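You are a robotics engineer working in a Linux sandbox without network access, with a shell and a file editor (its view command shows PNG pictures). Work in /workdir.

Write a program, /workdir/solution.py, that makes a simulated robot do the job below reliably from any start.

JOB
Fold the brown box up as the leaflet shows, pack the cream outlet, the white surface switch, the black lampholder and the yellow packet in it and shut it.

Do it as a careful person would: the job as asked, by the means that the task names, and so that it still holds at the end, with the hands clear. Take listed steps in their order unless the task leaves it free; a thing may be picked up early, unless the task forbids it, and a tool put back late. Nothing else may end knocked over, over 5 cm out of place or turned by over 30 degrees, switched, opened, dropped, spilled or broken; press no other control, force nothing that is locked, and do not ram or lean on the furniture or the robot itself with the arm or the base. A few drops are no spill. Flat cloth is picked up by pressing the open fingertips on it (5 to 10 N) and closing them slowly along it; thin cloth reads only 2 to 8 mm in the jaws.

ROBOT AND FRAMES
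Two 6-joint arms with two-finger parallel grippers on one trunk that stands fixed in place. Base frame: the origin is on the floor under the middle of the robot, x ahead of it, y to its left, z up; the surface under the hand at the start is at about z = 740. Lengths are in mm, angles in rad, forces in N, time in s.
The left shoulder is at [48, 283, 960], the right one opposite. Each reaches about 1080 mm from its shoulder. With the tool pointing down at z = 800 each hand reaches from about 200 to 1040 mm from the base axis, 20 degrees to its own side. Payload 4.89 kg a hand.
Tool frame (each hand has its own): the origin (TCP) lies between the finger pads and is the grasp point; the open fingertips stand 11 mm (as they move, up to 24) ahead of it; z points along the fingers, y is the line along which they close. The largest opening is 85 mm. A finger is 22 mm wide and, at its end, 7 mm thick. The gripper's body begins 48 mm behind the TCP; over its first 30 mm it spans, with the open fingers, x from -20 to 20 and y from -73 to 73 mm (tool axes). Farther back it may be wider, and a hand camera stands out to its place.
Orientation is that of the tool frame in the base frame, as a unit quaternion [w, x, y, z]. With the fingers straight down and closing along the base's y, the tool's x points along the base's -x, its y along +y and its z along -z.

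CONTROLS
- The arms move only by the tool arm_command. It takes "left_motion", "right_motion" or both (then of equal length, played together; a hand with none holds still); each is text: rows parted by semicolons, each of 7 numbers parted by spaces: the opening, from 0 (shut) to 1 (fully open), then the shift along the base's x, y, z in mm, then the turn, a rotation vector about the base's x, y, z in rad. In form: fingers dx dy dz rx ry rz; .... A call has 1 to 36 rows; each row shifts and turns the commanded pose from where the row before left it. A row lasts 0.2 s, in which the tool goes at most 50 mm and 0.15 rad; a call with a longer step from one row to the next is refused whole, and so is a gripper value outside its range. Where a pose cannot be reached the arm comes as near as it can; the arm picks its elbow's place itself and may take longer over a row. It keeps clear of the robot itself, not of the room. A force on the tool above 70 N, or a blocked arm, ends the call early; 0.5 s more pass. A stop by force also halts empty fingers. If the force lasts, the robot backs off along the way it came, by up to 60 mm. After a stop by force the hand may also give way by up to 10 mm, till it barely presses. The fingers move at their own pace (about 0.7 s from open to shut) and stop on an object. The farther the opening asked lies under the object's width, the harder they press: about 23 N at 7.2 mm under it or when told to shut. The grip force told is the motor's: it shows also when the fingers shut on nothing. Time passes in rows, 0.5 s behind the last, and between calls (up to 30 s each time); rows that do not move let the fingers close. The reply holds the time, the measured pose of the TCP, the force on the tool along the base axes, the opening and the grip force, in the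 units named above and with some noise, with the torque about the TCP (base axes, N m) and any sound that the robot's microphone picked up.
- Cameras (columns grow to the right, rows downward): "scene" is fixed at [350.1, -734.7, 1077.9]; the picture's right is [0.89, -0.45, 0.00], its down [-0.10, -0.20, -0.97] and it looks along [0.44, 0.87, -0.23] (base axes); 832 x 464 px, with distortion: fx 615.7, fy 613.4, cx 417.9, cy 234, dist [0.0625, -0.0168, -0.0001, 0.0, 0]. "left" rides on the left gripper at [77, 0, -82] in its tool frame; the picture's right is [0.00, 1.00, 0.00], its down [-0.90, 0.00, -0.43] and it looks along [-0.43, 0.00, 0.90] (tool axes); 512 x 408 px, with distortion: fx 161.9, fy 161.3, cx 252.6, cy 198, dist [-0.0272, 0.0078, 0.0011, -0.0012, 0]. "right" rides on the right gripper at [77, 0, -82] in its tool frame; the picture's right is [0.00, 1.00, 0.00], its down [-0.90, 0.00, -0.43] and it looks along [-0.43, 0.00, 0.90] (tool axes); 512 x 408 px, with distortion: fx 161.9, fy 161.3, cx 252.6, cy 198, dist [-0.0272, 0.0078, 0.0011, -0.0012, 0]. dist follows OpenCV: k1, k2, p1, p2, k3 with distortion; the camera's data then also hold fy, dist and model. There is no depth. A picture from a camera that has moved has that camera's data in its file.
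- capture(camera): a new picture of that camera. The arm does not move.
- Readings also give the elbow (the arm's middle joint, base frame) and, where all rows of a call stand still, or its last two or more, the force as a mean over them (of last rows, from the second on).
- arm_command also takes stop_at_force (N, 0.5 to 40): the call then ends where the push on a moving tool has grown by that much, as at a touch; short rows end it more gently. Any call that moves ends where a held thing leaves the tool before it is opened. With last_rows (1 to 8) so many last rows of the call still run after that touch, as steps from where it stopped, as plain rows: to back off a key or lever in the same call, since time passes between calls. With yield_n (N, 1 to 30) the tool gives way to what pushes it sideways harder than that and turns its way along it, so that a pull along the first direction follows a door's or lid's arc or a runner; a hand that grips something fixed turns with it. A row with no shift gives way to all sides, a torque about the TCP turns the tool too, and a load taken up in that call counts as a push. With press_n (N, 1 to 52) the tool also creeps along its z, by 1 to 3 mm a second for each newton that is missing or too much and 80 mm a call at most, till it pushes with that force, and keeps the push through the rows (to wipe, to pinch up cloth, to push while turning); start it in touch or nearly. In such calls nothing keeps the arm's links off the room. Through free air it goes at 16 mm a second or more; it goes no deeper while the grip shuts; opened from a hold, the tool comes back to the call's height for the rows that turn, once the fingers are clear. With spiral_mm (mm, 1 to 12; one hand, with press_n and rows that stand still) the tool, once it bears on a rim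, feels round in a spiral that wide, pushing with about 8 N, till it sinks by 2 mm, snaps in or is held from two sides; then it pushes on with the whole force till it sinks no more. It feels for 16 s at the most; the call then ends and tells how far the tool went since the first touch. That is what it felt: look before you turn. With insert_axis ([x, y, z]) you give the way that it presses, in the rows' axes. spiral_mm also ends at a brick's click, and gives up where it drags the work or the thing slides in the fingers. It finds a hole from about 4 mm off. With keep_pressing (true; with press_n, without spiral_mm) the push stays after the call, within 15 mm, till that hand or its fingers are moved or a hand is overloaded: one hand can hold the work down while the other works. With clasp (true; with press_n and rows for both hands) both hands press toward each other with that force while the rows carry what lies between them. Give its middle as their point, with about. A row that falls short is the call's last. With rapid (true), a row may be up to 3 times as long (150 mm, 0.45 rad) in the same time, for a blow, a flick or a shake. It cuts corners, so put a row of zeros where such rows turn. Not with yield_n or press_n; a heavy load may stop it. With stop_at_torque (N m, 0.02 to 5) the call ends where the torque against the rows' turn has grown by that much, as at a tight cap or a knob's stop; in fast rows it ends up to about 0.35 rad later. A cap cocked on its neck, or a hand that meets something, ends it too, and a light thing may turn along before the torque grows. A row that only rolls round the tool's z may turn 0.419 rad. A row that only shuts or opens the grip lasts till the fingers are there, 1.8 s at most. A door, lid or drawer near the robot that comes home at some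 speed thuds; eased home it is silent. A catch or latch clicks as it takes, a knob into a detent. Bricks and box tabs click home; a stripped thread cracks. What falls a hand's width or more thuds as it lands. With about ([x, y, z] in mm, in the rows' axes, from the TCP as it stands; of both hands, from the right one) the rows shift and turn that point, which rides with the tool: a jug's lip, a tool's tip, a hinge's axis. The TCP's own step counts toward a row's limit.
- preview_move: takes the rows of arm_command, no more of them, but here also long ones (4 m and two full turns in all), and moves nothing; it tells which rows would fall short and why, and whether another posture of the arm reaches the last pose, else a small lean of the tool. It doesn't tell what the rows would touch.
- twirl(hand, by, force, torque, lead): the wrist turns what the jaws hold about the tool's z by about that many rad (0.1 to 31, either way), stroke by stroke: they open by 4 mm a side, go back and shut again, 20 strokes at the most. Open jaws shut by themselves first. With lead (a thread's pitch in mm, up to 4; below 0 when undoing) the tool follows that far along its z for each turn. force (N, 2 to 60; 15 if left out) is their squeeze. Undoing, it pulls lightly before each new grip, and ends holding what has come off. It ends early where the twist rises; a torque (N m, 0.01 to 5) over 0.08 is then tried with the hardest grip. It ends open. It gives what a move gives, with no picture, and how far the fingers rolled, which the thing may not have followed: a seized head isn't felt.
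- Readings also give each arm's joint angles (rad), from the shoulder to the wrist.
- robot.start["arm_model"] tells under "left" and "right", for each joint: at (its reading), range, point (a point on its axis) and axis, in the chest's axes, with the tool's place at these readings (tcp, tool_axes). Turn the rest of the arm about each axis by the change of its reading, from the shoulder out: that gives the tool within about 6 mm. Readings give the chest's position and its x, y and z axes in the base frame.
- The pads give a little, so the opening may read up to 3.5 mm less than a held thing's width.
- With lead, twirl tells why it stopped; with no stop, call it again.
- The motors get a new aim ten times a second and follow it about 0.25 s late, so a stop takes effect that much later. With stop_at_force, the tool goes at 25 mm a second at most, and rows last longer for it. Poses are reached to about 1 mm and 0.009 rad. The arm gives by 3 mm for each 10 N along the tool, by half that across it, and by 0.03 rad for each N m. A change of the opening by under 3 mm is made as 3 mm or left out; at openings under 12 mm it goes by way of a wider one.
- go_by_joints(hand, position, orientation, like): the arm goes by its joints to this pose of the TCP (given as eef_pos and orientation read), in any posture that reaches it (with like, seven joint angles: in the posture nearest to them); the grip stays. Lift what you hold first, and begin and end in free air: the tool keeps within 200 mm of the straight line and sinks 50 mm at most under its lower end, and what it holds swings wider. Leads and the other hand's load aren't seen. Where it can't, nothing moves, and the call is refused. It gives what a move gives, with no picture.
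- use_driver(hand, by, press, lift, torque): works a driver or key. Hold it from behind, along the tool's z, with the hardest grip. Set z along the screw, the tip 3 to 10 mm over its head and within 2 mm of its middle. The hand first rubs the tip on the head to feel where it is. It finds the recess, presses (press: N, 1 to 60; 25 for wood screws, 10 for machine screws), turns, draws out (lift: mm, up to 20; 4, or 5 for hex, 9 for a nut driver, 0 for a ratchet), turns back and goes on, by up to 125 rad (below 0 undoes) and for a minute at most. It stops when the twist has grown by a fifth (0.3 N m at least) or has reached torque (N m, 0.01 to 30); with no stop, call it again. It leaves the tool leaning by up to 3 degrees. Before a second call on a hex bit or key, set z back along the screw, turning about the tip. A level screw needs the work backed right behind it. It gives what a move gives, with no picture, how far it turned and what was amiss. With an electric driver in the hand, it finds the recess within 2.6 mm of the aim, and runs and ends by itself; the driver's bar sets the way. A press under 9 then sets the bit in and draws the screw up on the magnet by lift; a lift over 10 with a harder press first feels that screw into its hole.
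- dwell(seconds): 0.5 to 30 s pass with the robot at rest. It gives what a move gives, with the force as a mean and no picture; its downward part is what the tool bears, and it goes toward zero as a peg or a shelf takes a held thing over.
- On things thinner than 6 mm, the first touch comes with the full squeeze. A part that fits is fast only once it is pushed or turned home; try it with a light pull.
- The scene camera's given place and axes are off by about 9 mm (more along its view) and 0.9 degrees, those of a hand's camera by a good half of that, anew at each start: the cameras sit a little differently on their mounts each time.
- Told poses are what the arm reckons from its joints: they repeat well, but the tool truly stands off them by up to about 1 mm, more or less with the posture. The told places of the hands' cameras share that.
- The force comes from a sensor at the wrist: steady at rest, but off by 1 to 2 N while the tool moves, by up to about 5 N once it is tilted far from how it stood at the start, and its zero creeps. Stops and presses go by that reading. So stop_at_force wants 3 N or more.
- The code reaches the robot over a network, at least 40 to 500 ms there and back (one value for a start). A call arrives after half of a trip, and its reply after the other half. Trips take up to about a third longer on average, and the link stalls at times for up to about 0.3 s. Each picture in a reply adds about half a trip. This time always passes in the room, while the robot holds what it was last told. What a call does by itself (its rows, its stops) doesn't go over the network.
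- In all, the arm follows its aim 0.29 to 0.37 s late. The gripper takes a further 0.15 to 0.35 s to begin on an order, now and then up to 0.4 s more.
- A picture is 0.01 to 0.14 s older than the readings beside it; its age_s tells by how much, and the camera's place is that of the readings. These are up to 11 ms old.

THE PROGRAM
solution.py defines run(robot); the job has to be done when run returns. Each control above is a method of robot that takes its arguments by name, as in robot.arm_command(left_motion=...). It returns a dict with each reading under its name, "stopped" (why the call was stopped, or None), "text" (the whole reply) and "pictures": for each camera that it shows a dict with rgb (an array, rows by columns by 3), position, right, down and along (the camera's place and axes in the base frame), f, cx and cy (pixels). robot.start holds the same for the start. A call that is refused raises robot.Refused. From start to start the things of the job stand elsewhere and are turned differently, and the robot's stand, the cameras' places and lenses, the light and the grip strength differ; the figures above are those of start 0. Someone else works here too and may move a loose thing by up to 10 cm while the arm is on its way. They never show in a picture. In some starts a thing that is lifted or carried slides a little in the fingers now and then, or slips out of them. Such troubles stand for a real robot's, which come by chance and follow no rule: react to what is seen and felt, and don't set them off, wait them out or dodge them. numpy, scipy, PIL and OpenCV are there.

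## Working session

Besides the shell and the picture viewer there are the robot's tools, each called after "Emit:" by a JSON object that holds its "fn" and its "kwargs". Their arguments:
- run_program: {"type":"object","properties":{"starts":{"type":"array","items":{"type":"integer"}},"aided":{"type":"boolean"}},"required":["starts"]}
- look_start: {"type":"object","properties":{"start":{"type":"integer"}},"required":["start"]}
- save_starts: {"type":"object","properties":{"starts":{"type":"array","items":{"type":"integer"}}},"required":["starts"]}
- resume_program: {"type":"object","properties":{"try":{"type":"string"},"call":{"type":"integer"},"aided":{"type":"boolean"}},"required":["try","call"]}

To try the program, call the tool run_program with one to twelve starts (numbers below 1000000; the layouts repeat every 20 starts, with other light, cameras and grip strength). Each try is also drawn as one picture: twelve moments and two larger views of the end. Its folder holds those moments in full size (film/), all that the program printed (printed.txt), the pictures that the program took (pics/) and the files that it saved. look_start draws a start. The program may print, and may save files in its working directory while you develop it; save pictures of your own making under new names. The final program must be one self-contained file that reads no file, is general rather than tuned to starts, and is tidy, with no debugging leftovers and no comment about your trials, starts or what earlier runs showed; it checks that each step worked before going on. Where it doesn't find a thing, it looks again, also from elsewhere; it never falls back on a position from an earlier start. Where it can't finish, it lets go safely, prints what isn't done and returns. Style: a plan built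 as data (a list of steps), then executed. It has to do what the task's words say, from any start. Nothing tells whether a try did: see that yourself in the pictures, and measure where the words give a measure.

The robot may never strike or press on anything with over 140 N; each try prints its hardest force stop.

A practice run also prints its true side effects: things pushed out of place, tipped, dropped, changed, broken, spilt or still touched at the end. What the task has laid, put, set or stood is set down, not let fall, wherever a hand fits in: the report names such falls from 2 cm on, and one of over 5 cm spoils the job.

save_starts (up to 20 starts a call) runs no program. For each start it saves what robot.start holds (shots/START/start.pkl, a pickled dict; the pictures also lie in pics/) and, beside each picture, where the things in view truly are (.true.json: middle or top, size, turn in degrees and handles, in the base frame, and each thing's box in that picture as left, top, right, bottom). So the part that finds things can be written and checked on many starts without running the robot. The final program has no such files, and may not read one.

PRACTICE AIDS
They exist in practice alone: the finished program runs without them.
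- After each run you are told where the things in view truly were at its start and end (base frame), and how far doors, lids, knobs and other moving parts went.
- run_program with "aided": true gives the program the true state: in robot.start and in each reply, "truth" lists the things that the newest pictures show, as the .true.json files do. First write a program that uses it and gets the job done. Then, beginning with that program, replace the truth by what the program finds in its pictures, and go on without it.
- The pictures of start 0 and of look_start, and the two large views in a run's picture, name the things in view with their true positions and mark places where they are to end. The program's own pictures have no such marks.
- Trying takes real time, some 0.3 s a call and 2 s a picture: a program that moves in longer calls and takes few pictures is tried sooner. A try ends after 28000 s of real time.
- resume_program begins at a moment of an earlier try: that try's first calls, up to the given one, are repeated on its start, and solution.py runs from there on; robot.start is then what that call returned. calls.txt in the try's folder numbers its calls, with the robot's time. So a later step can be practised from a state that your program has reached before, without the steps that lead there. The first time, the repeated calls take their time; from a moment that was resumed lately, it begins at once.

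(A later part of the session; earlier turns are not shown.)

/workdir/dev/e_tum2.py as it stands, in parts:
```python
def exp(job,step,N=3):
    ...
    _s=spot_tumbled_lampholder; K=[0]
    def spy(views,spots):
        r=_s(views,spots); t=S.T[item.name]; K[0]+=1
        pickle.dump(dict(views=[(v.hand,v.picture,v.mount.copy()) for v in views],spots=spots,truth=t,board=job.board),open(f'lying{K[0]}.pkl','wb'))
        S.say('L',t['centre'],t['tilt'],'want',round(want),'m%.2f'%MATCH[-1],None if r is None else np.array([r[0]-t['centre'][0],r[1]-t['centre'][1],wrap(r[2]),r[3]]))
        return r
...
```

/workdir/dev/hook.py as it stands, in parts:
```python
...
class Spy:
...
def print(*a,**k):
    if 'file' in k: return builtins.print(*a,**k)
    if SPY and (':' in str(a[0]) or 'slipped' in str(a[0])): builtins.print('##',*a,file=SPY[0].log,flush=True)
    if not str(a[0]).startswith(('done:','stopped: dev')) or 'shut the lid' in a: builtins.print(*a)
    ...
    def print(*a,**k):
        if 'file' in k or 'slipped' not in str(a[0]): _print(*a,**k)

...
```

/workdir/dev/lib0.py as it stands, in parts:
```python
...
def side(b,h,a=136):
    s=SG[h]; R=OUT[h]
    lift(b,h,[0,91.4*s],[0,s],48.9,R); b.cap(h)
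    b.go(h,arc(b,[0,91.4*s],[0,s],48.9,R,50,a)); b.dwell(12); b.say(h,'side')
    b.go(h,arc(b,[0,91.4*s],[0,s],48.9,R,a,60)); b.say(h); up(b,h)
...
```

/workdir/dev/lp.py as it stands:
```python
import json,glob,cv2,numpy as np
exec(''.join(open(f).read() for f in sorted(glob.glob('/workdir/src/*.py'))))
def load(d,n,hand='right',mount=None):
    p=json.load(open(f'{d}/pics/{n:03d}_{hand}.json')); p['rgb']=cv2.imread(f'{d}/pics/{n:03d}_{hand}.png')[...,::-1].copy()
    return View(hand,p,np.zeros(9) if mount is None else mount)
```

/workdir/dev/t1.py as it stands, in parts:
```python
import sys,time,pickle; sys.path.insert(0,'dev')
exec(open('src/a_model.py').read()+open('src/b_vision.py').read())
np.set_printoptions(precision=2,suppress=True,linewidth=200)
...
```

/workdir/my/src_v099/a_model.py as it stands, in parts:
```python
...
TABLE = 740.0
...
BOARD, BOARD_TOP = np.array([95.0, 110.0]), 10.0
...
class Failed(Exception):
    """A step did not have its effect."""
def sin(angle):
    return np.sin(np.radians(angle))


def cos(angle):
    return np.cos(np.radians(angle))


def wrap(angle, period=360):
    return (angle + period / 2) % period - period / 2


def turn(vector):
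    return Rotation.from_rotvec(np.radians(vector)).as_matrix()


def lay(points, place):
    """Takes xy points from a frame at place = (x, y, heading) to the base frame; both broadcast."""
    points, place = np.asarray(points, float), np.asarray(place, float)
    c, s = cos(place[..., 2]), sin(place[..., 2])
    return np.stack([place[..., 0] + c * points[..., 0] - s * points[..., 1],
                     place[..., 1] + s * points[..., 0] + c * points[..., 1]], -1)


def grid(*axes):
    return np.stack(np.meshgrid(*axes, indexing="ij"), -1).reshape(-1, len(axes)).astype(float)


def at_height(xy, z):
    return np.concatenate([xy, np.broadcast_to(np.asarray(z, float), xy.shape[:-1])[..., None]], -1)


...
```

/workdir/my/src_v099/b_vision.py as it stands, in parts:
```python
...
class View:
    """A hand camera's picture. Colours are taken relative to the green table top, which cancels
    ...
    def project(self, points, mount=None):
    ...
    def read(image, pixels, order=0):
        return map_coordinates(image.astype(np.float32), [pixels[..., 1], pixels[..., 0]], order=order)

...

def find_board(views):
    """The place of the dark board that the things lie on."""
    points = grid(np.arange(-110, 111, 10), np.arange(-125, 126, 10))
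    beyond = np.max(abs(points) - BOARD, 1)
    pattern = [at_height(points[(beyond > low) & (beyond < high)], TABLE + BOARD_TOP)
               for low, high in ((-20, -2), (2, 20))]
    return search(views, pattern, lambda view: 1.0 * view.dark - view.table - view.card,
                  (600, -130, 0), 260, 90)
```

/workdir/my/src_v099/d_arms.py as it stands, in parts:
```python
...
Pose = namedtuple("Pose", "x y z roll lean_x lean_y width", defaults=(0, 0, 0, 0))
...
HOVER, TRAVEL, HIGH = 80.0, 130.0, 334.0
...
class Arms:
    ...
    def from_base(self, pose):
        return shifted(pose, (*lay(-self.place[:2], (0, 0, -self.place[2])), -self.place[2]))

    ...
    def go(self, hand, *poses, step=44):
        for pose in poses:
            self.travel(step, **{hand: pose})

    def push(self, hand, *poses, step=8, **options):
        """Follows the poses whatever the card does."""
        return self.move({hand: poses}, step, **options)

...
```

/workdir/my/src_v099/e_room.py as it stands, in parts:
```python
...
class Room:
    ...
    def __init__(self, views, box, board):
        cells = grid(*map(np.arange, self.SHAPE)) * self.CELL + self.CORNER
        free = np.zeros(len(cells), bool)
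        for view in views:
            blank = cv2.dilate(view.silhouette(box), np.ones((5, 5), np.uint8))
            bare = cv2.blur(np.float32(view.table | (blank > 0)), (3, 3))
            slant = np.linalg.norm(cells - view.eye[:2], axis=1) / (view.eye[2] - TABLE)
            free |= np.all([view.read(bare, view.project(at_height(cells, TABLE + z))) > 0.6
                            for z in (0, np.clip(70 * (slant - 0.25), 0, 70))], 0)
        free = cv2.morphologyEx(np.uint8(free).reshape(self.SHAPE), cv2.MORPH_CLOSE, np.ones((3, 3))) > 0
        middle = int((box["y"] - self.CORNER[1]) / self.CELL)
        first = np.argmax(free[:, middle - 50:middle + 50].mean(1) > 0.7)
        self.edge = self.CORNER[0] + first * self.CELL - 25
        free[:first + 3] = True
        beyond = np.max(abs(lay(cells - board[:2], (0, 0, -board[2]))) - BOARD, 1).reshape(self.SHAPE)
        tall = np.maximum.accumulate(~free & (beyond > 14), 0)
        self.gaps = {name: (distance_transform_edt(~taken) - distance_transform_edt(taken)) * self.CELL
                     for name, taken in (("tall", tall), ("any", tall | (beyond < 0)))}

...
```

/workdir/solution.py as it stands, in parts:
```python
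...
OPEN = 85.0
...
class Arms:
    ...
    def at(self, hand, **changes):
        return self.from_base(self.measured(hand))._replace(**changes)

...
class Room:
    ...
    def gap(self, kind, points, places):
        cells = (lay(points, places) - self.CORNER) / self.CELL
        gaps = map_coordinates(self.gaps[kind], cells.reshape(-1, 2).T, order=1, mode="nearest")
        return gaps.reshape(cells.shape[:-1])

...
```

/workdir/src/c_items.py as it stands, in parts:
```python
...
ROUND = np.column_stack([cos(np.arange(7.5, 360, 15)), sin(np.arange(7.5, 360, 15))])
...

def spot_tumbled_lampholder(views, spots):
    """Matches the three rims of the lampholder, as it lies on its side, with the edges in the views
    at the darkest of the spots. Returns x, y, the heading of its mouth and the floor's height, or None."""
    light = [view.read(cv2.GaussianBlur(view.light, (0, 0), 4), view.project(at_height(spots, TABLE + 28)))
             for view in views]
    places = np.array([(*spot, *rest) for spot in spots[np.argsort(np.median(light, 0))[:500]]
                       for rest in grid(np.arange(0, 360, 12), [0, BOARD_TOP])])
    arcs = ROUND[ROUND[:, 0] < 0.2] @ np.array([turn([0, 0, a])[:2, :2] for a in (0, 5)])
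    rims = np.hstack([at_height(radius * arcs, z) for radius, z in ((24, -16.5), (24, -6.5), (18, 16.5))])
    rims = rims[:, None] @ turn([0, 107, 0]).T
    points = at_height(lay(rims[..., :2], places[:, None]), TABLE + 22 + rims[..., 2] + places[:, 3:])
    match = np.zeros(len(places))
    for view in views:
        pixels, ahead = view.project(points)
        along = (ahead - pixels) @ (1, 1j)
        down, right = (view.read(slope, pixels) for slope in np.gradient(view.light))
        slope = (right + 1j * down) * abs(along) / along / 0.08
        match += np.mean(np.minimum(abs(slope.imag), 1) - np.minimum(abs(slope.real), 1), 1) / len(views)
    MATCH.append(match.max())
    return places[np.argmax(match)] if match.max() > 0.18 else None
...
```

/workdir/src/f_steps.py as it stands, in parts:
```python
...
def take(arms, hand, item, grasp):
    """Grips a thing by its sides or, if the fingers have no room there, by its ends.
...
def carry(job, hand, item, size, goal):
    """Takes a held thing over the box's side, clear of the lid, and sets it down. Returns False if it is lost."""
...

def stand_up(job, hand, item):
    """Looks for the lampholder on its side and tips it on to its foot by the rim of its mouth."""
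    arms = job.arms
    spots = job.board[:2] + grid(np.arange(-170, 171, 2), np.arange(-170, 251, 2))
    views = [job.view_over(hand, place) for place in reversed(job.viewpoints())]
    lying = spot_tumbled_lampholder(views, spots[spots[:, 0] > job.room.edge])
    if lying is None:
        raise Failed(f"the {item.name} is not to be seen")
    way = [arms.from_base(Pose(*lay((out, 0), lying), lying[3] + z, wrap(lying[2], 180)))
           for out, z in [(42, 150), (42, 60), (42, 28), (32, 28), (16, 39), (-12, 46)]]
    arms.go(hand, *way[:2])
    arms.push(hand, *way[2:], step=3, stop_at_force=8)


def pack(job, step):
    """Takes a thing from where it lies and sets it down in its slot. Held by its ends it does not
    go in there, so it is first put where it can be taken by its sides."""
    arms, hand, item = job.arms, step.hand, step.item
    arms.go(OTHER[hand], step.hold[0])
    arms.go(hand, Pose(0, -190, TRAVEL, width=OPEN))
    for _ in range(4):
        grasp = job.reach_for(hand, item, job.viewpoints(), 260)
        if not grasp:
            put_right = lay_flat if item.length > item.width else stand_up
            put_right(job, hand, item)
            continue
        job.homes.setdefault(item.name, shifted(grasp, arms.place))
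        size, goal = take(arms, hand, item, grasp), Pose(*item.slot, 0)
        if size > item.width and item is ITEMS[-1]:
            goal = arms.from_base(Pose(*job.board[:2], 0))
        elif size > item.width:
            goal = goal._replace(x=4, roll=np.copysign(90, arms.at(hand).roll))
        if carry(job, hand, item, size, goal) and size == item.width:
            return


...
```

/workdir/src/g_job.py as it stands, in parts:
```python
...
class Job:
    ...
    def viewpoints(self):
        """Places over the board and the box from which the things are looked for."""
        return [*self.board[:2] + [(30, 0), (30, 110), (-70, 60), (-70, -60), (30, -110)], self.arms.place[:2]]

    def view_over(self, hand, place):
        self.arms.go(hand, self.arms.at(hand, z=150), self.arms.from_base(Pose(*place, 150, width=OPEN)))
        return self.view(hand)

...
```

```bash
cd /workdir; cat > dev/ly2.py <<'EOT'
exec(open('/workdir/dev/lp.py').read())
import pickle,time
np.set_printoptions(precision=2,suppress=True,linewidth=200)
def cases(pat='101'):
    for d in sorted(glob.glob(f'/workdir/runs/{pat}_*')):
        seen=set()
        for k in range(1,6):
            try: r=pickle.load(open(f'{d}/lying{k}.pkl','rb'))
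            except Exception: continue
            c=tuple(r['truth']['centre'])
            if c in seen or r['truth']['tilt']<60: continue
            seen.add(c); yield d[-3:]+f'_{k}',r,[View(*v) for v in r['views']]
if __name__=='__main__':
    rows=[]
    for n,r,V in cases():
        if n in('707_1','717_2','705_3','713_1','702_4'):
            ims=[]
            for v in V:
                u=np.clip(v.project(np.array(r['truth']['centre'])).astype(int),0,(511,407))
                im=cv2.copyMakeBorder(v.picture['rgb'],40,40,40,40,0)[u[1]:u[1]+80,u[0]:u[0]+80]
                ims.append(cv2.resize(np.clip(im[...,::-1]*2.,0,255).astype(np.uint8),None,fx=2.5,fy=2.5,interpolation=cv2.INTER_CUBIC))
            rows.append(np.hstack(ims))
    cv2.imwrite('my/a.png',np.vstack(rows))
EOT
python dev/ly2.py
```

```text
(no output)
```

View /workdir/my/a.png

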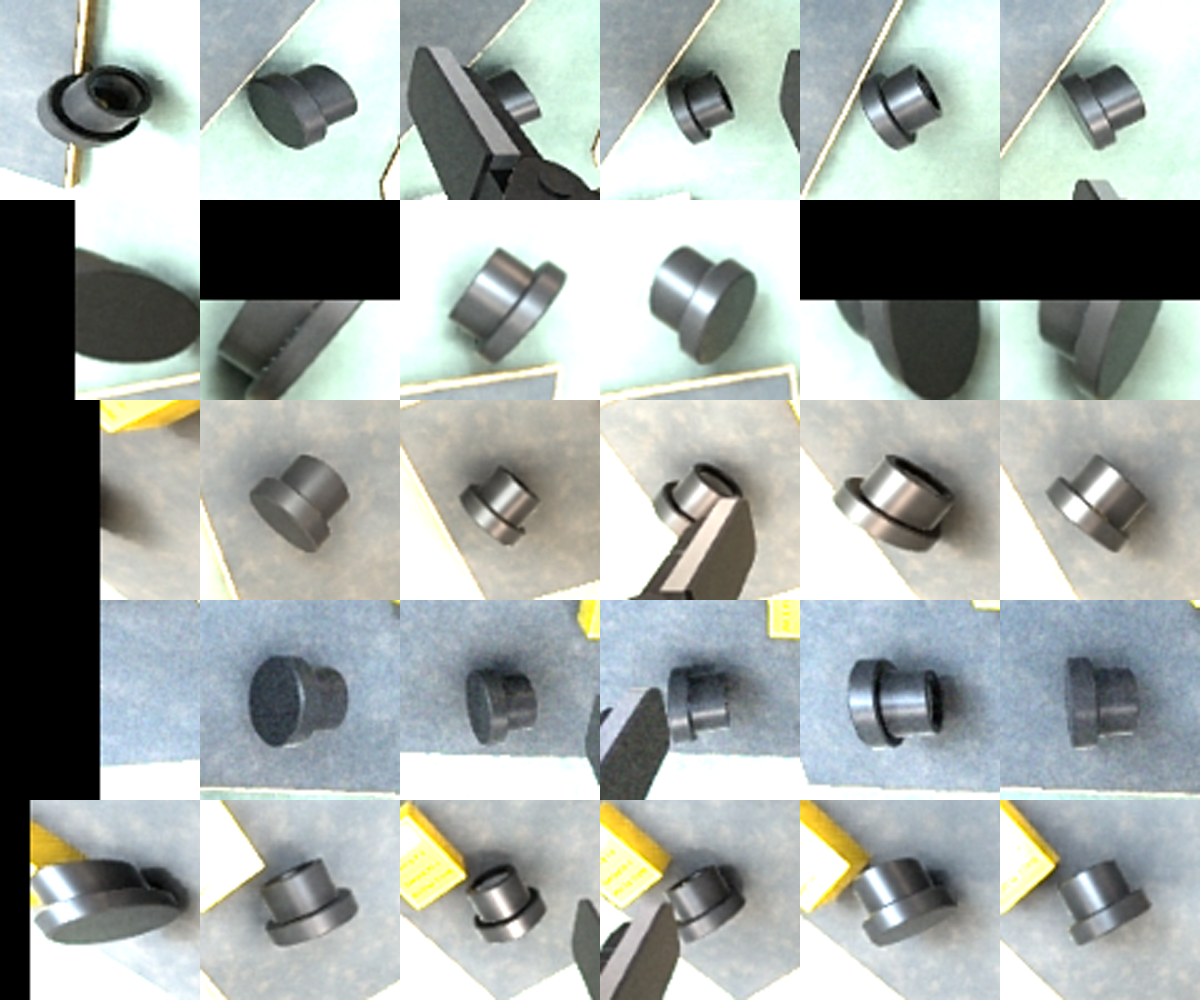

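```bash
cd /workdir; cat > /tmp/l3.py <<'EOT'
__name__='x'
exec(open('/workdir/dev/ly2.py').read())
C=list(cases())
for er,bl in ((1,4),(1,8),(7,6),(11,6),(11,9),(15,8)):
    o=[]
    for n,r,V in C:
        spots=r['spots']; L=np.median([v.read(cv2.GaussianBlur(cv2.erode(v.light,np.ones((er,er))),(0,0),bl),v.project(at_height(spots,TABLE+28))) for v in V],0)
        o.append(int(np.max(abs(spots[L.argmin()]-r['truth']['centre'][:2]))))
    print(er,bl,o)
def match(views,places,tilt,z,clip=.08,sides=False):
    arcs = ROUND[ROUND[:, 0] < 0.2] @ np.array([turn([0, 0, a])[:2, :2] for a in (0, 5)])
    rims = np.hstack([at_height(radius * arcs, h) for radius, h in ((24, -16.5), (24, -6.5), (18, 16.5))])
    if sides: rims=np.hstack([rims,np.array([grid([0],[-17.5,17.5],np.arange(-2,15,4)+d) for d in (0,1)])])
    rims = rims[:, None] @ turn([0, tilt, 0]).T
    points = at_height(lay(rims[..., :2], places[:, None]), TABLE + z + rims[..., 2])
    m=np.zeros(len(places))
    for view in views:
        pixels, ahead = view.project(points)
        along = (ahead - pixels) @ (1, 1j)
        down, right = (view.read(slope, pixels) for slope in np.gradient(view.light))
        slope = (right + 1j * down) * np.exp(-1j*np.angle(along)) / clip
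        m += np.mean(np.minimum(abs(slope.imag), 1) - np.minimum(abs(slope.real), 1), 1) / len(views)
    return m
for n,r,V in C[::1]:
    c=np.array(r['truth']['centre']); V=sorted(V,key=lambda v:np.linalg.norm(v.eye[:2]+(30,0)-c[:2]))[:3]
    P=grid(c[0]+1+np.arange(-16,17,2),c[1]+np.arange(-16,17,2),np.arange(0,360,12)); o=f"{n} t{r['truth']['tilt']} z{c[2]-740:.0f}"
    for kw in (dict(),dict(clip=.05,sides=True)):
        Z=[(107,22),(90,24),(107,32),(90,34)]; M=np.array([match(V,P,*z,**kw) for z in Z]); a,b=np.unravel_index(M.argmax(),M.shape)
        far=abs(wrap(P[:,2]-P[b,2]))>40
        o+=f" | {Z[a]} e{np.linalg.norm(P[b,:2]-c[:2]):.0f} h{P[b,2]:.0f} {M.max():.2f}/{M[:,far].max():.2f}"
    print(o,flush=True)
EOT
time python /tmp/l3.py
```

```text
1 4 [19, 17, 17, 15, 16, 12, 14, 11, 15, 11, 10, 14, 18, 15, 11, 11, 14, 11, 14, 24, 25, 24, 14, 18, 18, 16, 15, 16, 14]
1 8 [11, 15, 5, 5, 1, 8, 8, 7, 8, 11, 8, 14, 16, 11, 9, 11, 14, 7, 8, 12, 13, 16, 12, 14, 14, 12, 9, 10, 12]
7 6 [17, 15, 15, 10, 16, 12, 12, 12, 13, 14, 6, 14, 8, 13, 10, 13, 14, 9, 12, 14, 23, 14, 10, 12, 19, 12, 11, 12, 16]
11 6 [10, 13, 8, 10, 10, 14, 12, 12, 7, 12, 8, 14, 8, 13, 14, 17, 13, 11, 10, 16, 27, 16, 14, 14, 18, 14, 13, 14, 14]
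11 9 [9, 11, 7, 9, 3, 10, 10, 11, 2, 8, 6, 10, 4, 9, 10, 13, 8, 9, 7, 16, 19, 16, 8, 10, 15, 12, 9, 12, 12]
15 8 [9, 11, 7, 13, 5, 12, 10, 11, 4, 7, 6, 14, 6, 11, 12, 17, 10, 9, 9, 14, 23, 18, 6, 12, 14, 14, 11, 14, 14]
700_1 t105 z32 | (107, 32) e2 h216 0.31/0.25 | (107, 32) e2 h216 0.28/0.19
700_2 t106 z32 | (107, 32) e2 h288 0.39/0.17 | (107, 32) e1 h288 0.32/0.18
700_3 t105 z22 | (107, 22) e2 h216 0.23/0.22 | (107, 22) e2 h216 0.21/0.19
700_4 t90 z24 | (90, 24) e2 h216 0.34/0.24 | (90, 24) e2 h216 0.27/0.20
700_5 t107 z22 | (107, 22) e1 h228 0.26/0.23 | (107, 22) e1 h228 0.25/0.20
702_1 t106 z32 | (107, 32) e2 h60 0.33/0.16 | (107, 32) e2 h60 0.23/0.16
702_2 t106 z32 | (107, 32) e1 h276 0.37/0.18 | (107, 32) e1 h276 0.33/0.16
702_3 t106 z22 | (107, 22) e2 h120 0.26/0.19 | (107, 22) e1 h132 0.22/0.19
702_4 t90 z24 | (90, 24) e1 h204 0.23/0.22 | (107, 22) e5 h36 0.22/0.21
705_1 t106 z32 | (107, 32) e1 h264 0.27/0.21 | (107, 32) e1 h264 0.30/0.19
705_2 t106 z32 | (107, 32) e2 h24 0.27/0.18 | (107, 32) e1 h24 0.25/0.20
705_3 t106 z22 | (107, 22) e2 h240 0.30/0.16 | (107, 22) e2 h240 0.27/0.16
707_1 t106 z32 | (107, 22) e4 h216 0.23/0.22 | (107, 32) e2 h132 0.22/0.20
709_1 t106 z32 | (107, 32) e1 h84 0.32/0.22 | (107, 32) e3 h84 0.27/0.21
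709_2 t105 z32 | (107, 32) e1 h24 0.44/0.20 | (107, 32) e1 h24 0.32/0.17
709_3 t106 z22 | (107, 22) e1 h228 0.25/0.18 | (107, 22) e1 h228 0.23/0.20
709_4 t90 z24 | (90, 24) e2 h228 0.35/0.25 | (90, 24) e2 h228 0.30/0.21
713_1 t105 z32 | (107, 32) e2 h84 0.28/0.19 | (107, 32) e1 h96 0.24/0.18
713_2 t106 z32 | (107, 32) e1 h96 0.29/0.20 | (107, 32) e1 h96 0.25/0.18
713_3 t106 z22 | (107, 22) e1 h48 0.33/0.19 | (107, 22) e1 h48 0.26/0.16
713_4 t106 z22 | (107, 22) e1 h48 0.37/0.20 | (107, 22) e1 h48 0.24/0.18
713_5 t106 z22 | (107, 22) e1 h72 0.38/0.20 | (107, 22) e3 h72 0.27/0.17
714_1 t106 z32 | (107, 32) e1 h252 0.32/0.21 | (107, 32) e1 h252 0.29/0.20
714_3 t106 z22 | (107, 22) e1 h216 0.33/0.19 | (107, 22) e1 h216 0.27/0.17
714_4 t90 z24 | (90, 24) e2 h216 0.30/0.22 | (90, 24) e2 h216 0.28/0.18
714_5 t107 z22 | (107, 22) e1 h216 0.32/0.19 | (107, 22) e1 h216 0.26/0.19
717_1 t106 z32 | (107, 32) e1 h312 0.41/0.17 | (107, 32) e1 h312 0.31/0.16
717_2 t106 z32 | (107, 22) e4 h120 0.23/0.22 | (107, 22) e4 h120 0.20/0.20
717_3 t105 z32 | (107, 22) e5 h96 0.23/0.21 | (107, 32) e2 h192 0.19/0.18
real	1m53.233s
user	1m37.413s
sys	0m12.089s
```

```bash
cd /workdir; cat > /tmp/l4.py <<'EOT'
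__name__='x'
exec(open('/workdir/dev/ly2.py').read())
import sys
C=[c for c in cases() if c[0] in '700_1 700_3 702_1 702_3 702_4 705_1 707_1 709_4 713_1 717_2 717_3'.split()]
def match(views,places,tilt,z,c=.06,bl=.01,vis=0,R=((24,-16.5,-1),(24,-6.5,1),(18,16.5,1)),cut=.2):
    T=turn([0,tilt,0]).T; ring=ROUND[ROUND[:,0]<cut]
    arcs = ring @ np.array([turn([0, 0, a])[:2, :2] for a in (0, 5)])
    rims = np.hstack([at_height(radius * arcs, h) for radius, h,_ in R])[:,None]@T
    rad=np.vstack([at_height(ring,0)]*len(R))@T; face=np.vstack([at_height(0*ring,f) for *_,f in R])@T
    points = at_height(lay(rims[..., :2], places[:, None]), TABLE + z + rims[..., 2])
    m=np.zeros(len(places))
    for view in views:
        pixels, ahead = view.project(points)
        a = 2*np.angle((ahead - pixels) @ (1, 1j))
        gy,gx=np.gradient(view.light); g=(gx+1j*gy)**2; g/=abs(g)+c*c
        re,im=(view.read(cv2.GaussianBlur(k,(0,0),bl),pixels) for k in (g.real,g.imag))
        s=-(re*np.cos(a)+im*np.sin(a))
        if vis:
            e=at_height(lay(view.eye[:2]-places[:,:2],places*(0,0,-1)),view.eye[2]-TABLE-z); w=(e@rad.T>0)|(e@face.T>0)
            m+=(s*w).sum(1)/np.sqrt(w.sum(1)*48)/len(views)
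        else: m+=s.mean(1)/len(views)
    return m
V_=[dict(),dict(bl=.8),dict(c=.1),dict(c=.035),dict(vis=1,cut=2),dict(vis=1,cut=.8,bl=.7),dict(vis=1,cut=2,R=((24,-16.5,-1),(24,-6.5,1),(17,16.5,1))),dict(vis=1,cut=2,R=((23.5,-16.5,-1),(23.5,-5.5,1),(17,16,1)))]
for kw in V_[int(sys.argv[1])::2]:
    o=[]
    for n,r,V in C:
        c=np.array(r['truth']['centre']); V=sorted(V,key=lambda v:np.linalg.norm(v.eye[:2]+(30,0)-c[:2]))[:3]
        P=grid(c[0]+1+np.arange(-14,15,2),c[1]+np.arange(-14,15,2),np.arange(0,360,12)); f=10*(c[2]>768)
        h={'700_1':216,'700_3':216,'702_1':60,'702_3':126,'702_4':120,'705_1':264,'707_1':126,'709_4':228,'713_1':90,'717_2':217,'717_3':192}[n]
        M=np.max([match(V,P,t,z+f,**kw) for t,z in [(106,22),(90,24)]],0)
        ok=abs(wrap(P[:,2]-h))<30; o.append((M[ok].max(),M[~ok].max()))
    o=np.array(o); print(kw,'\n  ',o[:,0],'\n  ',o[:,0]/o[:,1],flush=True)
EOT
python /tmp/l4.py 0 > /tmp/o0 & python /tmp/l4.py 1 > /tmp/o1; wait; cat /tmp/o0 /tmp/o1
```

```text
{} 
   [0.34 0.35 0.36 0.4  0.41 0.26 0.27 0.45 0.31 0.24 0.4 ] 
   [1.51 1.19 1.74 1.54 1.27 1.36 1.07 1.83 1.5  1.25 1.5 ]
{'c': 0.1} 
   [0.26 0.3  0.29 0.35 0.38 0.2  0.23 0.39 0.25 0.2  0.35] 
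   [1.51 1.25 1.75 1.56 1.38 1.51 1.11 1.83 1.52 1.36 1.52]
{'vis': 1, 'cut': 2} 
   [0.36 0.39 0.48 0.56 0.47 0.37 0.4  0.5  0.41 0.27 0.37] 
   [1.39 1.2  2.02 1.85 1.31 1.71 1.44 1.71 1.61 1.14 1.26]
{'vis': 1, 'cut': 2, 'R': ((24, -16.5, -1), (24, -6.5, 1), (17, 16.5, 1))} 
   [0.39 0.39 0.52 0.56 0.47 0.39 0.41 0.53 0.44 0.27 0.38] 
   [1.44 1.15 2.1  1.8  1.31 1.79 1.49 1.68 1.64 1.17 1.25]
{'bl': 0.8} 
   [0.26 0.27 0.32 0.32 0.31 0.22 0.21 0.39 0.27 0.19 0.3 ] 
   [1.28 1.01 1.73 1.41 1.07 1.38 0.97 1.74 1.52 1.22 1.27]
{'c': 0.035} 
   [0.39 0.38 0.41 0.43 0.42 0.3  0.31 0.49 0.35 0.26 0.43] 
   [1.45 1.14 1.72 1.51 1.17 1.25 1.05 1.68 1.46 1.1  1.47]
{'vis': 1, 'cut': 0.8, 'bl': 0.7} 
   [0.29 0.3  0.39 0.43 0.38 0.29 0.29 0.43 0.34 0.22 0.32] 
   [1.39 1.1  2.02 1.73 1.19 1.54 1.23 1.81 1.63 1.18 1.28]
{'vis': 1, 'cut': 2, 'R': ((23.5, -16.5, -1), (23.5, -5.5, 1), (17, 16, 1))} 
   [0.39 0.4  0.54 0.55 0.5  0.38 0.4  0.57 0.48 0.29 0.39] 
   [1.43 1.1  2.2  1.73 1.41 1.55 1.42 1.73 1.69 1.13 1.26]
```

```bash
cd /workdir; python - <<'EOT'
def sub(f,a,b):
    s=open(f).read(); assert s.count(a)==1,(f,a,s.count(a)); open(f,'w').write(s.replace(a,b))
s=open('src/c_items.py').read(); s=s[:s.index('def spot_tumbled_lampholder')]
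s+='''def darkest(views, spots):
    light = [view.read(cv2.GaussianBlur(view.light, (0, 0), 8), view.project(at_height(spots, TABLE + 28)))
             for view in views]
    return spots[np.argmin(np.median(light, 0))]


def edge_match(view, points, ahead):
    """From -1 to 1: how well the view shows an edge at each point that runs toward the point ahead."""
    down, right = np.gradient(view.light)
    pixels = view.project(points)
    along = np.angle((view.project(ahead) - pixels) @ (1, 1j))
    slope = (view.read(right, pixels) + 1j * view.read(down, pixels)) * np.exp(-1j * along)
    return -np.real(slope ** 2) / (abs(slope) ** 2 + 0.01)


def spot_tumbled_lampholder(views, near, board):
    """Matches the upper halves of the lampholder's three rims with the views, both ways that it can
    rest on its side. Returns x, y, the heading of its mouth and the height of its floor, or None."""
    arcs = ROUND[ROUND[:, 0] < 0.2] @ np.array([turn([0, 0, a])[:2, :2] for a in (0, 5)])
    rims = np.hstack([at_height(radius * arcs, z) for radius, z in ((24, -16.5), (24, -6), (17.3, 16.5))])
    spots = near + grid(np.arange(-22, 23, 2), np.arange(-22, 23, 2))
    floors = BOARD_TOP * (beyond_board(spots, board) < 0)
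    best, lying = 0.2, None
    for tilt, height in ((106, 22), (90, 24)):
        for heading in range(0, 360, 10):
            points = rims[:, None] @ (turn([0, 0, heading]) @ turn([0, tilt, 0])).T
            points = points + at_height(spots, TABLE + floors + height)[:, None]
            match = np.mean([edge_match(view, *points) for view in views], (0, 2))
            i = np.argmax(match)
            MATCH.append(match[i])
            if match[i] > best:
                best, lying = match[i], (*spots[i], heading, floors[i])
    return lying
MATCH = []
'''
open('src/c_items.py','w').write(s)
sub('src/b_vision.py','''def find_board(views):''','''def beyond_board(points, board):
    return np.max(abs(lay(points - board[:2], (0, 0, -board[2]))) - BOARD, 1)


def find_board(views):''')
sub('src/e_room.py','beyond = np.max(abs(lay(cells - board[:2], (0, 0, -board[2]))) - BOARD, 1).reshape(self.SHAPE)','beyond = beyond_board(cells, board).reshape(self.SHAPE)')
s=open('src/f_steps.py').read(); a,b=s.index('def stand_up'),s.index('def pack(job')
s=s[:a]+'''def stand_up(job, hand, item):
    """Looks for the lampholder on its side and tips it on to its foot by the rim of its mouth.
    If it has rolled off the board it is only brought back, for the board's edge could be in the way."""
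    arms = job.arms
    spots = job.board[:2] + grid(np.arange(-180, 181, 3), np.arange(-180, 271, 3))
    views = [job.view_over(hand, place) for place in reversed(job.viewpoints())]
    near = darkest(views, spots[spots[:, 0] > job.room.edge])
    views = [job.view_over(hand, place, 90) for place in near + [(10, 0), (50, 45), (85, 0), (50, -45)]]
    lying = spot_tumbled_lampholder(views, near, job.board)
    if not lying:
        raise Failed(f"the {item.name} is not to be seen")

    def along(out, z):
        return arms.from_base(Pose(*lay((out, 0), lying), lying[3] + z, wrap(lying[2], 180)))

    if lying[3] < BOARD_TOP:
        size = take(arms, hand, item._replace(width=48, length=38), along(-10, item.grasp))
        carry(job, hand, item, size, arms.from_base(Pose(*job.board[:2], 0)))
    else:
        arms.go(hand, along(42, HOVER), along(42, 60))
        arms.push(hand, along(42, 28), along(32, 28), along(16, 39), along(-12, 46), step=3, stop_at_force=8)


'''+s[b:]
open('src/f_steps.py','w').write(s)
EOT
grep -n "def view_over" -A4 src/g_job.py
```

```text
169:    def view_over(self, hand, place):
170-        self.arms.go(hand, self.arms.at(hand, z=150), self.arms.from_base(Pose(*place, 150, width=OPEN)))
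171-        return self.view(hand)
172-
173-    def reach_for(self, hand, item, places, within):
```

```bash
cd /workdir; python - <<'EOT'
def sub(f,a,b):
    s=open(f).read(); assert s.count(a)==1,(f,a,s.count(a)); open(f,'w').write(s.replace(a,b))
sub('src/g_job.py','''    def view_over(self, hand, place):
        self.arms.go(hand, self.arms.at(hand, z=150), self.arms.from_base(Pose(*place, 150, width=OPEN)))''','''    def view_over(self, hand, place, z=150, roll=0):
        self.arms.go(hand, self.arms.at(hand, z=z), self.arms.from_base(Pose(*place, z, roll, width=OPEN)))''')
sub('src/f_steps.py','''    views = [job.view_over(hand, place) for place in reversed(job.viewpoints())]
    near = darkest(views, spots[spots[:, 0] > job.room.edge])
    views = [job.view_over(hand, place, 90) for place in near + [(10, 0), (50, 45), (85, 0), (50, -45)]]
''','''    spots = spots[(spots[:, 0] > job.room.edge) & (job.room.gap("tall", spots, np.zeros(3)) > 15)]
    near = darkest([job.view_over(hand, place) for place in reversed(job.viewpoints())], spots)
    views = [job.view_over(hand, near, HOVER, roll) for roll in (-90, -30, 30, 90)]
''')
s=open('dev/e_tum2.py').read()
s=s.replace("def spy(views,spots):\n        r=_s(views,spots);","def spy(views,spots,board):\n        MATCH.clear(); r=_s(views,spots,board);").replace("MATCH[-1]","max(MATCH)").replace('N=3','N=2')
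open('dev/e_tum2.py','w').write(s)
EOT
dev/build.sh dev; cat dev/e_tum2.py >> solution.py; python -c "exec(open('solution.py').read())"; cat > /tmp/l5.py <<'EOT'
__name__='x'
exec(open('/workdir/dev/ly2.py').read())
for n,r,V in cases():
    if n in ('707_1','702_4','717_2'):
        t=time.time(); near=darkest(V,r['spots']); c=r['truth']['centre']; V=sorted(V,key=lambda v:np.linalg.norm(v.eye[:2]+(30,0)-c[:2]))[:3]
        MATCH.clear(); print(n,c,np.array(spot_tumbled_lampholder(V,near,r['board'])),max(MATCH),time.time()-t)
        MATCH.clear(); spot_tumbled_lampholder(V,near+(70,0),r['board']); print('   beside',max(MATCH))
EOT
python /tmp/l5.py
```

```text
702_4 [672.0, -63.0, 764.0] [670. -64. 120.   0.] 0.39218545866542387 1.3012328147888184
   beside 0.15108931456811872
707_1 [503.0, -194.0, 772.0] [ 503. -192.  140.   10.] 0.23384359840420282 1.2625527381896973
   beside 0.09938410185494591
717_2 [581.0, -140.0, 772.0] [ 581. -142.  210.   10.] 0.2880675269250866 1.1823539733886719
   beside 0.13411812264504958
```

Emit:
{"fn": "run_program", "kwargs": {"starts": [700,705,707,717], "aided": true}}

```text
start 700: the program ran to its end; ended at 538 s after 300 calls; force stops 0; side effects: none; picture: runs/102_start700/film.png
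truly, at the start (base frame, mm): brown box middle [719.0, 238.0, 741.0], turned -98.0 degrees; cream outlet middle [730.0, -35.0, 765.0], turned -90.0 degrees; brown box inside top [721.0, 238.0, 743.0], turned -98.0 degrees; white surface switch middle [730.0, -127.0, 763.0], turned -90.0 degrees; black lampholder middle [625.0, -35.0, 766.0], turned -90.0 degrees; yellow packet middle [625.0, -127.0, 761.0], turned -90.0 degrees; brown box left front ear middle [630.0, 368.0, 741.0], turned to -0.0 degrees (shut 90.0, open 0.0); brown box left side middle [736.0, 353.0, 741.0], turned to 0.0 degrees (shut 90.0, open 0.0); brown box front wall middle [614.0, 254.0, 741.0], turned to -0.0 degrees (shut 90.0, open 0.0); brown box wall top middle [586.0, 258.0, 741.0], turned to -0.0 degrees (shut 90.0, open 0.0); brown box inner wall middle [559.0, 262.0, 741.0], turned to -0.0 degrees (shut 90.0, open 0.0); small black board middle [680.0, -80.0, 745.0], turned -90.0 degrees; brown box left back ear middle [841.0, 337.0, 741.0], turned to 0.0 degrees (shut 90.0, open 0.0); brown box back wall middle [824.0, 222.0, 741.0], turned to -0.0 degrees (shut 90.0, open 0.0); brown box right front ear middle [596.0, 139.0, 741.0], turned to -0.0 degrees (shut 90.0, open 0.0); brown box right side middle [702.0, 123.0, 741.0], turned to 0.0 degrees (shut 90.0, open 0.0)
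truly, at the end (base frame, mm): brown box middle [719.0, 238.0, 741.0], turned -98.0 degrees; cream outlet middle [702.0, 274.0, 758.0], turned -100.0 degrees; brown box inside top [721.0, 238.0, 743.0], turned -98.0 degrees; white surface switch middle [683.0, 202.0, 756.0], turned -99.0 degrees; black lampholder middle [772.0, 261.0, 759.0], turned -40.0 degrees; yellow packet middle [625.0, -129.0, 761.0], turned -92.0 degrees; brown box back wall middle [824.0, 222.0, 741.0], turned to 0.0 degrees (shut 90.0, open 0.0); brown box left side middle [736.0, 353.0, 741.0], turned to 0.0 degrees (shut 90.0, open 0.0); brown box left back ear middle [841.0, 337.0, 742.0], turned to 0.0 degrees (shut 90.0, open 0.0); brown box right side middle [702.0, 123.0, 741.0], turned to 0.0 degrees (shut 90.0, open 0.0); brown box front wall middle [614.0, 253.0, 742.0], turned to 0.0 degrees (shut 90.0, open 0.0); brown box right back ear middle [806.0, 107.0, 742.0], turned to 0.0 degrees (shut 90.0, open 0.0); brown box lid middle [924.0, 207.0, 742.0], turned to -0.0 degrees (shut 90.0, open 0.0); brown box left front ear middle [630.0, 368.0, 742.0], turned to 0.0 degrees (shut 90.0, open 0.0); brown box wall top middle [586.0, 258.0, 742.0], turned to -0.0 degrees (shut 90.0, open 0.0); brown box left lid wing middle [943.0, 311.0, 742.0], turned to 0.0 degrees (shut 90.0, open 0.0)
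truly, parts that move: brown box left front ear turns from 90 (shut) to 0 (open) degrees: -0 at the start, -0 to -0 on the way, 0 at the end; brown box left side turns from 90 (shut) to 0 (open) degrees: 0 at the start, 0 to 0 on the way, 0 at the end; brown box front wall turns from 90 (shut) to 0 (open) degrees: -0 at the start, -0 to -0 on the way, 0 at the end; brown box wall top turns from 90 (shut) to 0 (open) degrees: -0 at the start, -0 to -0 on the way, -0 at the end; brown box inner wall turns from 90 (shut) to 0 (open) degrees: -0 at the start, -0 to -0 on the way, -0 at the end; brown box left back ear turns from 90 (shut) to 0 (open) degrees: 0 at the start, 0 to 0 on the way, 0 at the end; brown box back wall turns from 90 (shut) to 0 (open) degrees: -0 at the start, -0 to -0 on the way, 0 at the end; brown box right front ear turns from 90 (shut) to 0 (open) degrees: -0 at the start, -0 to -0 on the way, 0 at the end
survey [718.7 237.9  -8.5] err [-0.3 -0.1 -0.5] edge 479 board [679.  -79.   90.8]
L [648.0, -60.0, 772.0] 106 want -143 m0.26 [   1.   -2. -140.   10.]
  -> [674.0, -31.0, 766.0] 0
L [671.0, 55.0, 762.0] 106 want -62 m0.35 [  1.   0. -70.   0.]
L [689.0, -83.0, 772.0] 106 want -62 m0.34 [-1.  1.  0. 10.]
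L [772.0, 261.0, 759.0] 0 want -62 m0.06 None
pack the black lampholder: the black lampholder is not to be seen
  293 locate none
  296 locate none
  -> [772.0, 261.0, 759.0] 0

start 705: the program ran to its end; ended at 425 s after 252 calls; force stops 0; side effects: none; picture: runs/102_start705/film.png
truly, at the start (base frame, mm): brown box middle [547.0, 238.0, 741.0], turned -92.0 degrees; cream outlet middle [583.0, -134.0, 765.0], turned 99.0 degrees; brown box inside top [549.0, 238.0, 743.0], turned -92.0 degrees; white surface switch middle [568.0, -43.0, 763.0], turned 99.0 degrees; black lampholder middle [687.0, -117.0, 766.0], turned 99.0 degrees; yellow packet middle [672.0, -27.0, 761.0], turned 99.0 degrees; small black board middle [625.0, -82.0, 745.0], turned 99.0 degrees; card box leaflet middle [869.0, -185.0, 873.0], turned -88.0 degrees; brown box back wall middle [653.0, 234.0, 741.0], turned to -0.0 degrees (shut 90.0, open 0.0); brown box left side middle [552.0, 354.0, 741.0], turned to 0.0 degrees (shut 90.0, open 0.0); brown box left back ear middle [657.0, 350.0, 741.0], turned to 0.0 degrees (shut 90.0, open 0.0); brown box front wall middle [441.0, 243.0, 741.0], turned to -0.0 degrees (shut 90.0, open 0.0); brown box right side middle [542.0, 122.0, 741.0], turned to 0.0 degrees (shut 90.0, open 0.0); brown box lid middle [754.0, 230.0, 741.0], turned to -0.0 degrees (shut 90.0, open 0.0); brown box right back ear middle [648.0, 118.0, 741.0], turned to 0.0 degrees (shut 90.0, open 0.0); brown box left front ear middle [444.0, 359.0, 741.0], turned to -0.0 degrees (shut 90.0, open 0.0)
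truly, at the end (base frame, mm): brown box middle [547.0, 238.0, 741.0], turned -92.0 degrees; cream outlet middle [525.0, 271.0, 758.0], turned 88.0 degrees; brown box inside top [549.0, 238.0, 743.0], turned -92.0 degrees; white surface switch middle [517.0, 199.0, 756.0], turned 88.0 degrees; black lampholder middle [594.0, 264.0, 759.0], turned 136.0 degrees; yellow packet middle [672.0, -27.0, 761.0], turned 99.0 degrees; brown box back wall middle [653.0, 234.0, 741.0], turned to 0.0 degrees (shut 90.0, open 0.0); brown box left side middle [552.0, 354.0, 741.0], turned to 0.0 degrees (shut 90.0, open 0.0); brown box left back ear middle [657.0, 350.0, 742.0], turned to 0.0 degrees (shut 90.0, open 0.0); brown box right side middle [542.0, 122.0, 742.0], turned to 0.0 degrees (shut 90.0, open 0.0); brown box front wall middle [441.0, 243.0, 742.0], turned to 0.0 degrees (shut 90.0, open 0.0); brown box right back ear middle [648.0, 118.0, 742.0], turned to 0.0 degrees (shut 90.0, open 0.0); brown box lid middle [754.0, 230.0, 742.0], turned to -0.0 degrees (shut 90.0, open 0.0); brown box left front ear middle [444.0, 359.0, 742.0], turned to 0.0 degrees (shut 90.0, open 0.0); brown box left lid wing middle [761.0, 335.0, 742.0], turned to 0.0 degrees (shut 90.0, open 0.0); brown box wall top middle [413.0, 244.0, 742.0], turned to -0.0 degrees (shut 90.0, open 0.0)
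truly, parts that move: brown box back wall turns from 90 (shut) to 0 (open) degrees: -0 at the start, -0 to -0 on the way, 0 at the end; brown box left side turns from 90 (shut) to 0 (open) degrees: 0 at the start, 0 to 0 on the way, 0 at the end; brown box left back ear turns from 90 (shut) to 0 (open) degrees: 0 at the start, 0 to 0 on the way, 0 at the end; brown box front wall turns from 90 (shut) to 0 (open) degrees: -0 at the start, -0 to -0 on the way, 0 at the end; brown box right side turns from 90 (shut) to 0 (open) degrees: 0 at the start, 0 to 0 on the way, 0 at the end; brown box lid turns from 90 (shut) to 0 (open) degrees: -0 at the start, -0 to -0 on the way, -0 at the end; brown box right back ear turns from 90 (shut) to 0 (open) degrees: 0 at the start, 0 to 0 on the way, 0 at the end; brown box left front ear turns from 90 (shut) to 0 (open) degrees: -0 at the start, -0 to -0 on the way, 0 at the end
survey [547.1 237.8  -2.4] err [ 0.1 -0.5 -0.4] edge 375 board [624.  -83.  -81.6]
L [624.0, -111.0, 772.0] 106 want 104 m0.33 [ -1.   0. 100.  10.]
  -> [636.0, -148.0, 766.0] 0
L [483.0, -68.0, 762.0] 106 want 47 m0.29 [ 0.  0. 60.  0.]
L [638.0, -105.0, 772.0] 106 want 47 m0.24 [-1.  0. 10. 10.]
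  -> [594.0, 264.0, 759.0] 0

start 707: the program ran to its end; ended at 672 s after 443 calls; force stops 0; side effects: none; picture: runs/102_start707/film.png
truly, at the start (base frame, mm): brown box middle [503.0, 207.0, 741.0], turned -81.0 degrees; cream outlet middle [558.0, -167.0, 765.0], turned -159.0 degrees; brown box inside top [505.0, 207.0, 743.0], turned -81.0 degrees; white surface switch middle [472.0, -200.0, 763.0], turned -159.0 degrees; black lampholder middle [521.0, -69.0, 766.0], turned -159.0 degrees; yellow packet middle [435.0, -102.0, 761.0], turned -159.0 degrees; card box leaflet middle [824.0, -172.0, 873.0], turned -100.0 degrees; brown box left back ear middle [589.0, 338.0, 741.0], turned to 0.0 degrees (shut 90.0, open 0.0); brown box left lid wing middle [694.0, 344.0, 741.0], turned to 0.0 degrees (shut 90.0, open 0.0); brown box back wall middle [608.0, 223.0, 741.0], turned to -0.0 degrees (shut 90.0, open 0.0); brown box lid middle [708.0, 239.0, 741.0], turned to -0.0 degrees (shut 90.0, open 0.0); brown box left side middle [485.0, 321.0, 741.0], turned to 0.0 degrees (shut 90.0, open 0.0); black module frame middle [760.0, -495.0, 761.0], turned -90.0 degrees; white face plate middle [640.0, -495.0, 757.0], turned -90.0 degrees; brown box lid flap middle [803.0, 254.0, 741.0], turned to -0.0 degrees (shut 90.0, open 0.0); brown box right back ear middle [626.0, 109.0, 741.0], turned to 0.0 degrees (shut 90.0, open 0.0)
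truly, at the end (base frame, mm): brown box middle [503.0, 207.0, 741.0], turned -81.0 degrees; cream outlet middle [473.0, 234.0, 758.0], turned -80.0 degrees; brown box inside top [505.0, 207.0, 743.0], turned -81.0 degrees; white surface switch middle [481.0, 163.0, 756.0], turned -81.0 degrees; black lampholder middle [470.0, -141.0, 777.0], turned 61.0 degrees; yellow packet middle [435.0, -101.0, 761.0], turned -159.0 degrees; brown box back wall middle [608.0, 223.0, 741.0], turned to 0.0 degrees (shut 90.0, open 0.0); brown box left side middle [485.0, 321.0, 741.0], turned to 0.0 degrees (shut 90.0, open 0.0); brown box left back ear middle [589.0, 338.0, 741.0], turned to 0.0 degrees (shut 90.0, open 0.0); brown box right side middle [521.0, 92.0, 741.0], turned to 0.0 degrees (shut 90.0, open 0.0); brown box front wall middle [398.0, 190.0, 741.0], turned to 0.0 degrees (shut 90.0, open 0.0); brown box right back ear middle [626.0, 109.0, 741.0], turned to 0.0 degrees (shut 90.0, open 0.0); brown box lid middle [708.0, 239.0, 741.0], turned to -0.0 degrees (shut 90.0, open 0.0); brown box left front ear middle [379.0, 304.0, 741.0], turned to 0.0 degrees (shut 90.0, open 0.0); brown box left lid wing middle [694.0, 344.0, 741.0], turned to 0.0 degrees (shut 90.0, open 0.0); brown box wall top middle [371.0, 185.0, 742.0], turned to -0.0 degrees (shut 90.0, open 0.0)
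truly, parts that move: brown box left back ear turns from 90 (shut) to 0 (open) degrees: 0 at the start, 0 to 0 on the way, 0 at the end; brown box left lid wing turns from 90 (shut) to 0 (open) degrees: 0 at the start, 0 to 0 on the way, 0 at the end; brown box back wall turns from 90 (shut) to 0 (open) degrees: -0 at the start, -0 to -0 on the way, 0 at the end; brown box lid turns from 90 (shut) to 0 (open) degrees: -0 at the start, -0 to -0 on the way, -0 at the end; brown box left side turns from 90 (shut) to 0 (open) degrees: 0 at the start, 0 to 0 on the way, 0 at the end; brown box lid flap turns from 90 (shut) to 0 (open) degrees: -0 at the start, -0 to -0 on the way, -0 at the end; brown box right back ear turns from 90 (shut) to 0 (open) degrees: 0 at the start, 0 to 0 on the way, 0 at the end; brown box right lid wing turns from 90 (shut) to 0 (open) degrees: 0 at the start, 0 to 0 on the way, 0 at the end
survey [503.  206.8   9. ] err [0.  0.2 0. ] edge 327 board [ 500.  -136.    21.2]
L [473.0, -165.0, 772.0] 106 want 32 m0.27 [-1.  1. 30. 10.]
  -> [444.0, -190.0, 766.0] 0
L [525.0, 44.0, 762.0] 106 want 75 m0.36 [ 0.  1. 80.  0.]
L [508.0, -136.0, 771.0] 106 want 75 m0.27 [ 1.  0.  0. 10.]
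L [470.0, -141.0, 777.0] 34 want 75 m0.19 None
pack the black lampholder: the black lampholder is not to be seen
L [470.0, -141.0, 777.0] 34 want 75 m0.19 None
pack the black lampholder: the black lampholder is not to be seen
L [470.0, -141.0, 777.0] 34 want 75 m0.19 None
pack the black lampholder: the black lampholder is not to be seen
L [470.0, -141.0, 777.0] 34 want 75 m0.20 None
pack the black lampholder: the black lampholder is not to be seen
L [470.0, -141.0, 777.0] 34 want 75 m0.18 None
pack the black lampholder: the black lampholder is not to be seen
failed 5 attempts to pack the black lampholder have failed
  -> [470.0, -141.0, 777.0] 34

start 717: the program ran to its end; ended at 453 s after 252 calls; force stops 0; side effects: none; picture: runs/102_start717/film.png
truly, at the start (base frame, mm): brown box middle [594.0, 176.0, 741.0], turned -77.0 degrees; cream outlet middle [575.0, -59.0, 765.0], turned -51.0 degrees; brown box inside top [595.0, 176.0, 743.0], turned -77.0 degrees; white surface switch middle [634.0, -130.0, 763.0], turned -51.0 degrees; black lampholder middle [494.0, -126.0, 766.0], turned -51.0 degrees; yellow packet middle [553.0, -197.0, 761.0], turned -51.0 degrees; brown box back wall middle [697.0, 200.0, 741.0], turned to -0.0 degrees (shut 90.0, open 0.0); brown box left back ear middle [671.0, 313.0, 741.0], turned to 0.0 degrees (shut 90.0, open 0.0); small black board middle [565.0, -126.0, 745.0], turned -51.0 degrees; brown box left side middle [568.0, 289.0, 741.0], turned to 0.0 degrees (shut 90.0, open 0.0); brown box lid middle [796.0, 222.0, 741.0], turned to -0.0 degrees (shut 90.0, open 0.0); brown box left lid wing middle [775.0, 326.0, 741.0], turned to 0.0 degrees (shut 90.0, open 0.0); brown box right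 back ear middle [722.0, 87.0, 741.0], turned to 0.0 degrees (shut 90.0, open 0.0); brown box right side middle [619.0, 63.0, 741.0], turned to 0.0 degrees (shut 90.0, open 0.0); brown box front wall middle [490.0, 152.0, 741.0], turned to -0.0 degrees (shut 90.0, open 0.0); brown box left front ear middle [463.0, 265.0, 741.0], turned to -0.0 degrees (shut 90.0, open 0.0)
truly, at the end (base frame, mm): brown box middle [594.0, 176.0, 741.0], turned -77.0 degrees; cream outlet middle [562.0, 201.0, 758.0], turned -76.0 degrees; brown box inside top [595.0, 176.0, 743.0], turned -77.0 degrees; white surface switch middle [575.0, 132.0, 756.0], turned -77.0 degrees; black lampholder middle [631.0, 216.0, 759.0], turned -141.0 degrees; yellow packet middle [553.0, -199.0, 761.0], turned -51.0 degrees; brown box back wall middle [697.0, 200.0, 742.0], turned to 0.0 degrees (shut 90.0, open 0.0); brown box left side middle [568.0, 289.0, 742.0], turned to 0.0 degrees (shut 90.0, open 0.0); brown box left back ear middle [671.0, 313.0, 742.0], turned to 0.0 degrees (shut 90.0, open 0.0); brown box right side middle [619.0, 63.0, 742.0], turned to 0.0 degrees (shut 90.0, open 0.0); brown box front wall middle [490.0, 152.0, 742.0], turned to 0.0 degrees (shut 90.0, open 0.0); brown box right back ear middle [722.0, 87.0, 742.0], turned to 0.0 degrees (shut 90.0, open 0.0); brown box lid middle [796.0, 222.0, 742.0], turned to -0.0 degrees (shut 90.0, open 0.0); brown box left front ear middle [463.0, 265.0, 742.0], turned to 0.0 degrees (shut 90.0, open 0.0); brown box left lid wing middle [775.0, 326.0, 742.0], turned to 0.0 degrees (shut 90.0, open 0.0); brown box wall top middle [463.0, 146.0, 742.0], turned to -0.0 degrees (shut 90.0, open 0.0)
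truly, parts that move: brown box back wall turns from 90 (shut) to 0 (open) degrees: -0 at the start, -0 to -0 on the way, 0 at the end; brown box left back ear turns from 90 (shut) to 0 (open) degrees: 0 at the start, 0 to 0 on the way, 0 at the end; brown box left side turns from 90 (shut) to 0 (open) degrees: 0 at the start, 0 to 0 on the way, 0 at the end; brown box lid turns from 90 (shut) to 0 (open) degrees: -0 at the start, -0 to -0 on the way, -0 at the end; brown box left lid wing turns from 90 (shut) to 0 (open) degrees: 0 at the start, 0 to 0 on the way, 0 at the end; brown box right back ear turns from 90 (shut) to 0 (open) degrees: 0 at the start, 0 to 0 on the way, 0 at the end; brown box right side turns from 90 (shut) to 0 (open) degrees: 0 at the start, 0 to 0 on the way, 0 at the end; brown box front wall turns from 90 (shut) to 0 (open) degrees: -0 at the start, -0 to -0 on the way, 0 at the end
survey [592.9 175.5  12.8] err [-0.8 -0.5 -0.2] edge 375 board [ 567.  -126.   -50.8]
L [606.0, -131.0, 772.0] 106 want -50 m0.31 [ -2.   0. -60.  10.]
  -> [581.0, -101.0, 766.0] 0
L [640.0, -1.0, 762.0] 106 want -143 m0.34 [   0.   -1. -140.    0.]
L [557.0, -139.0, 772.0] 106 want -143 m0.28 [ -2.  -3. 170.  10.]
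  -> [631.0, 216.0, 759.0] 0
```

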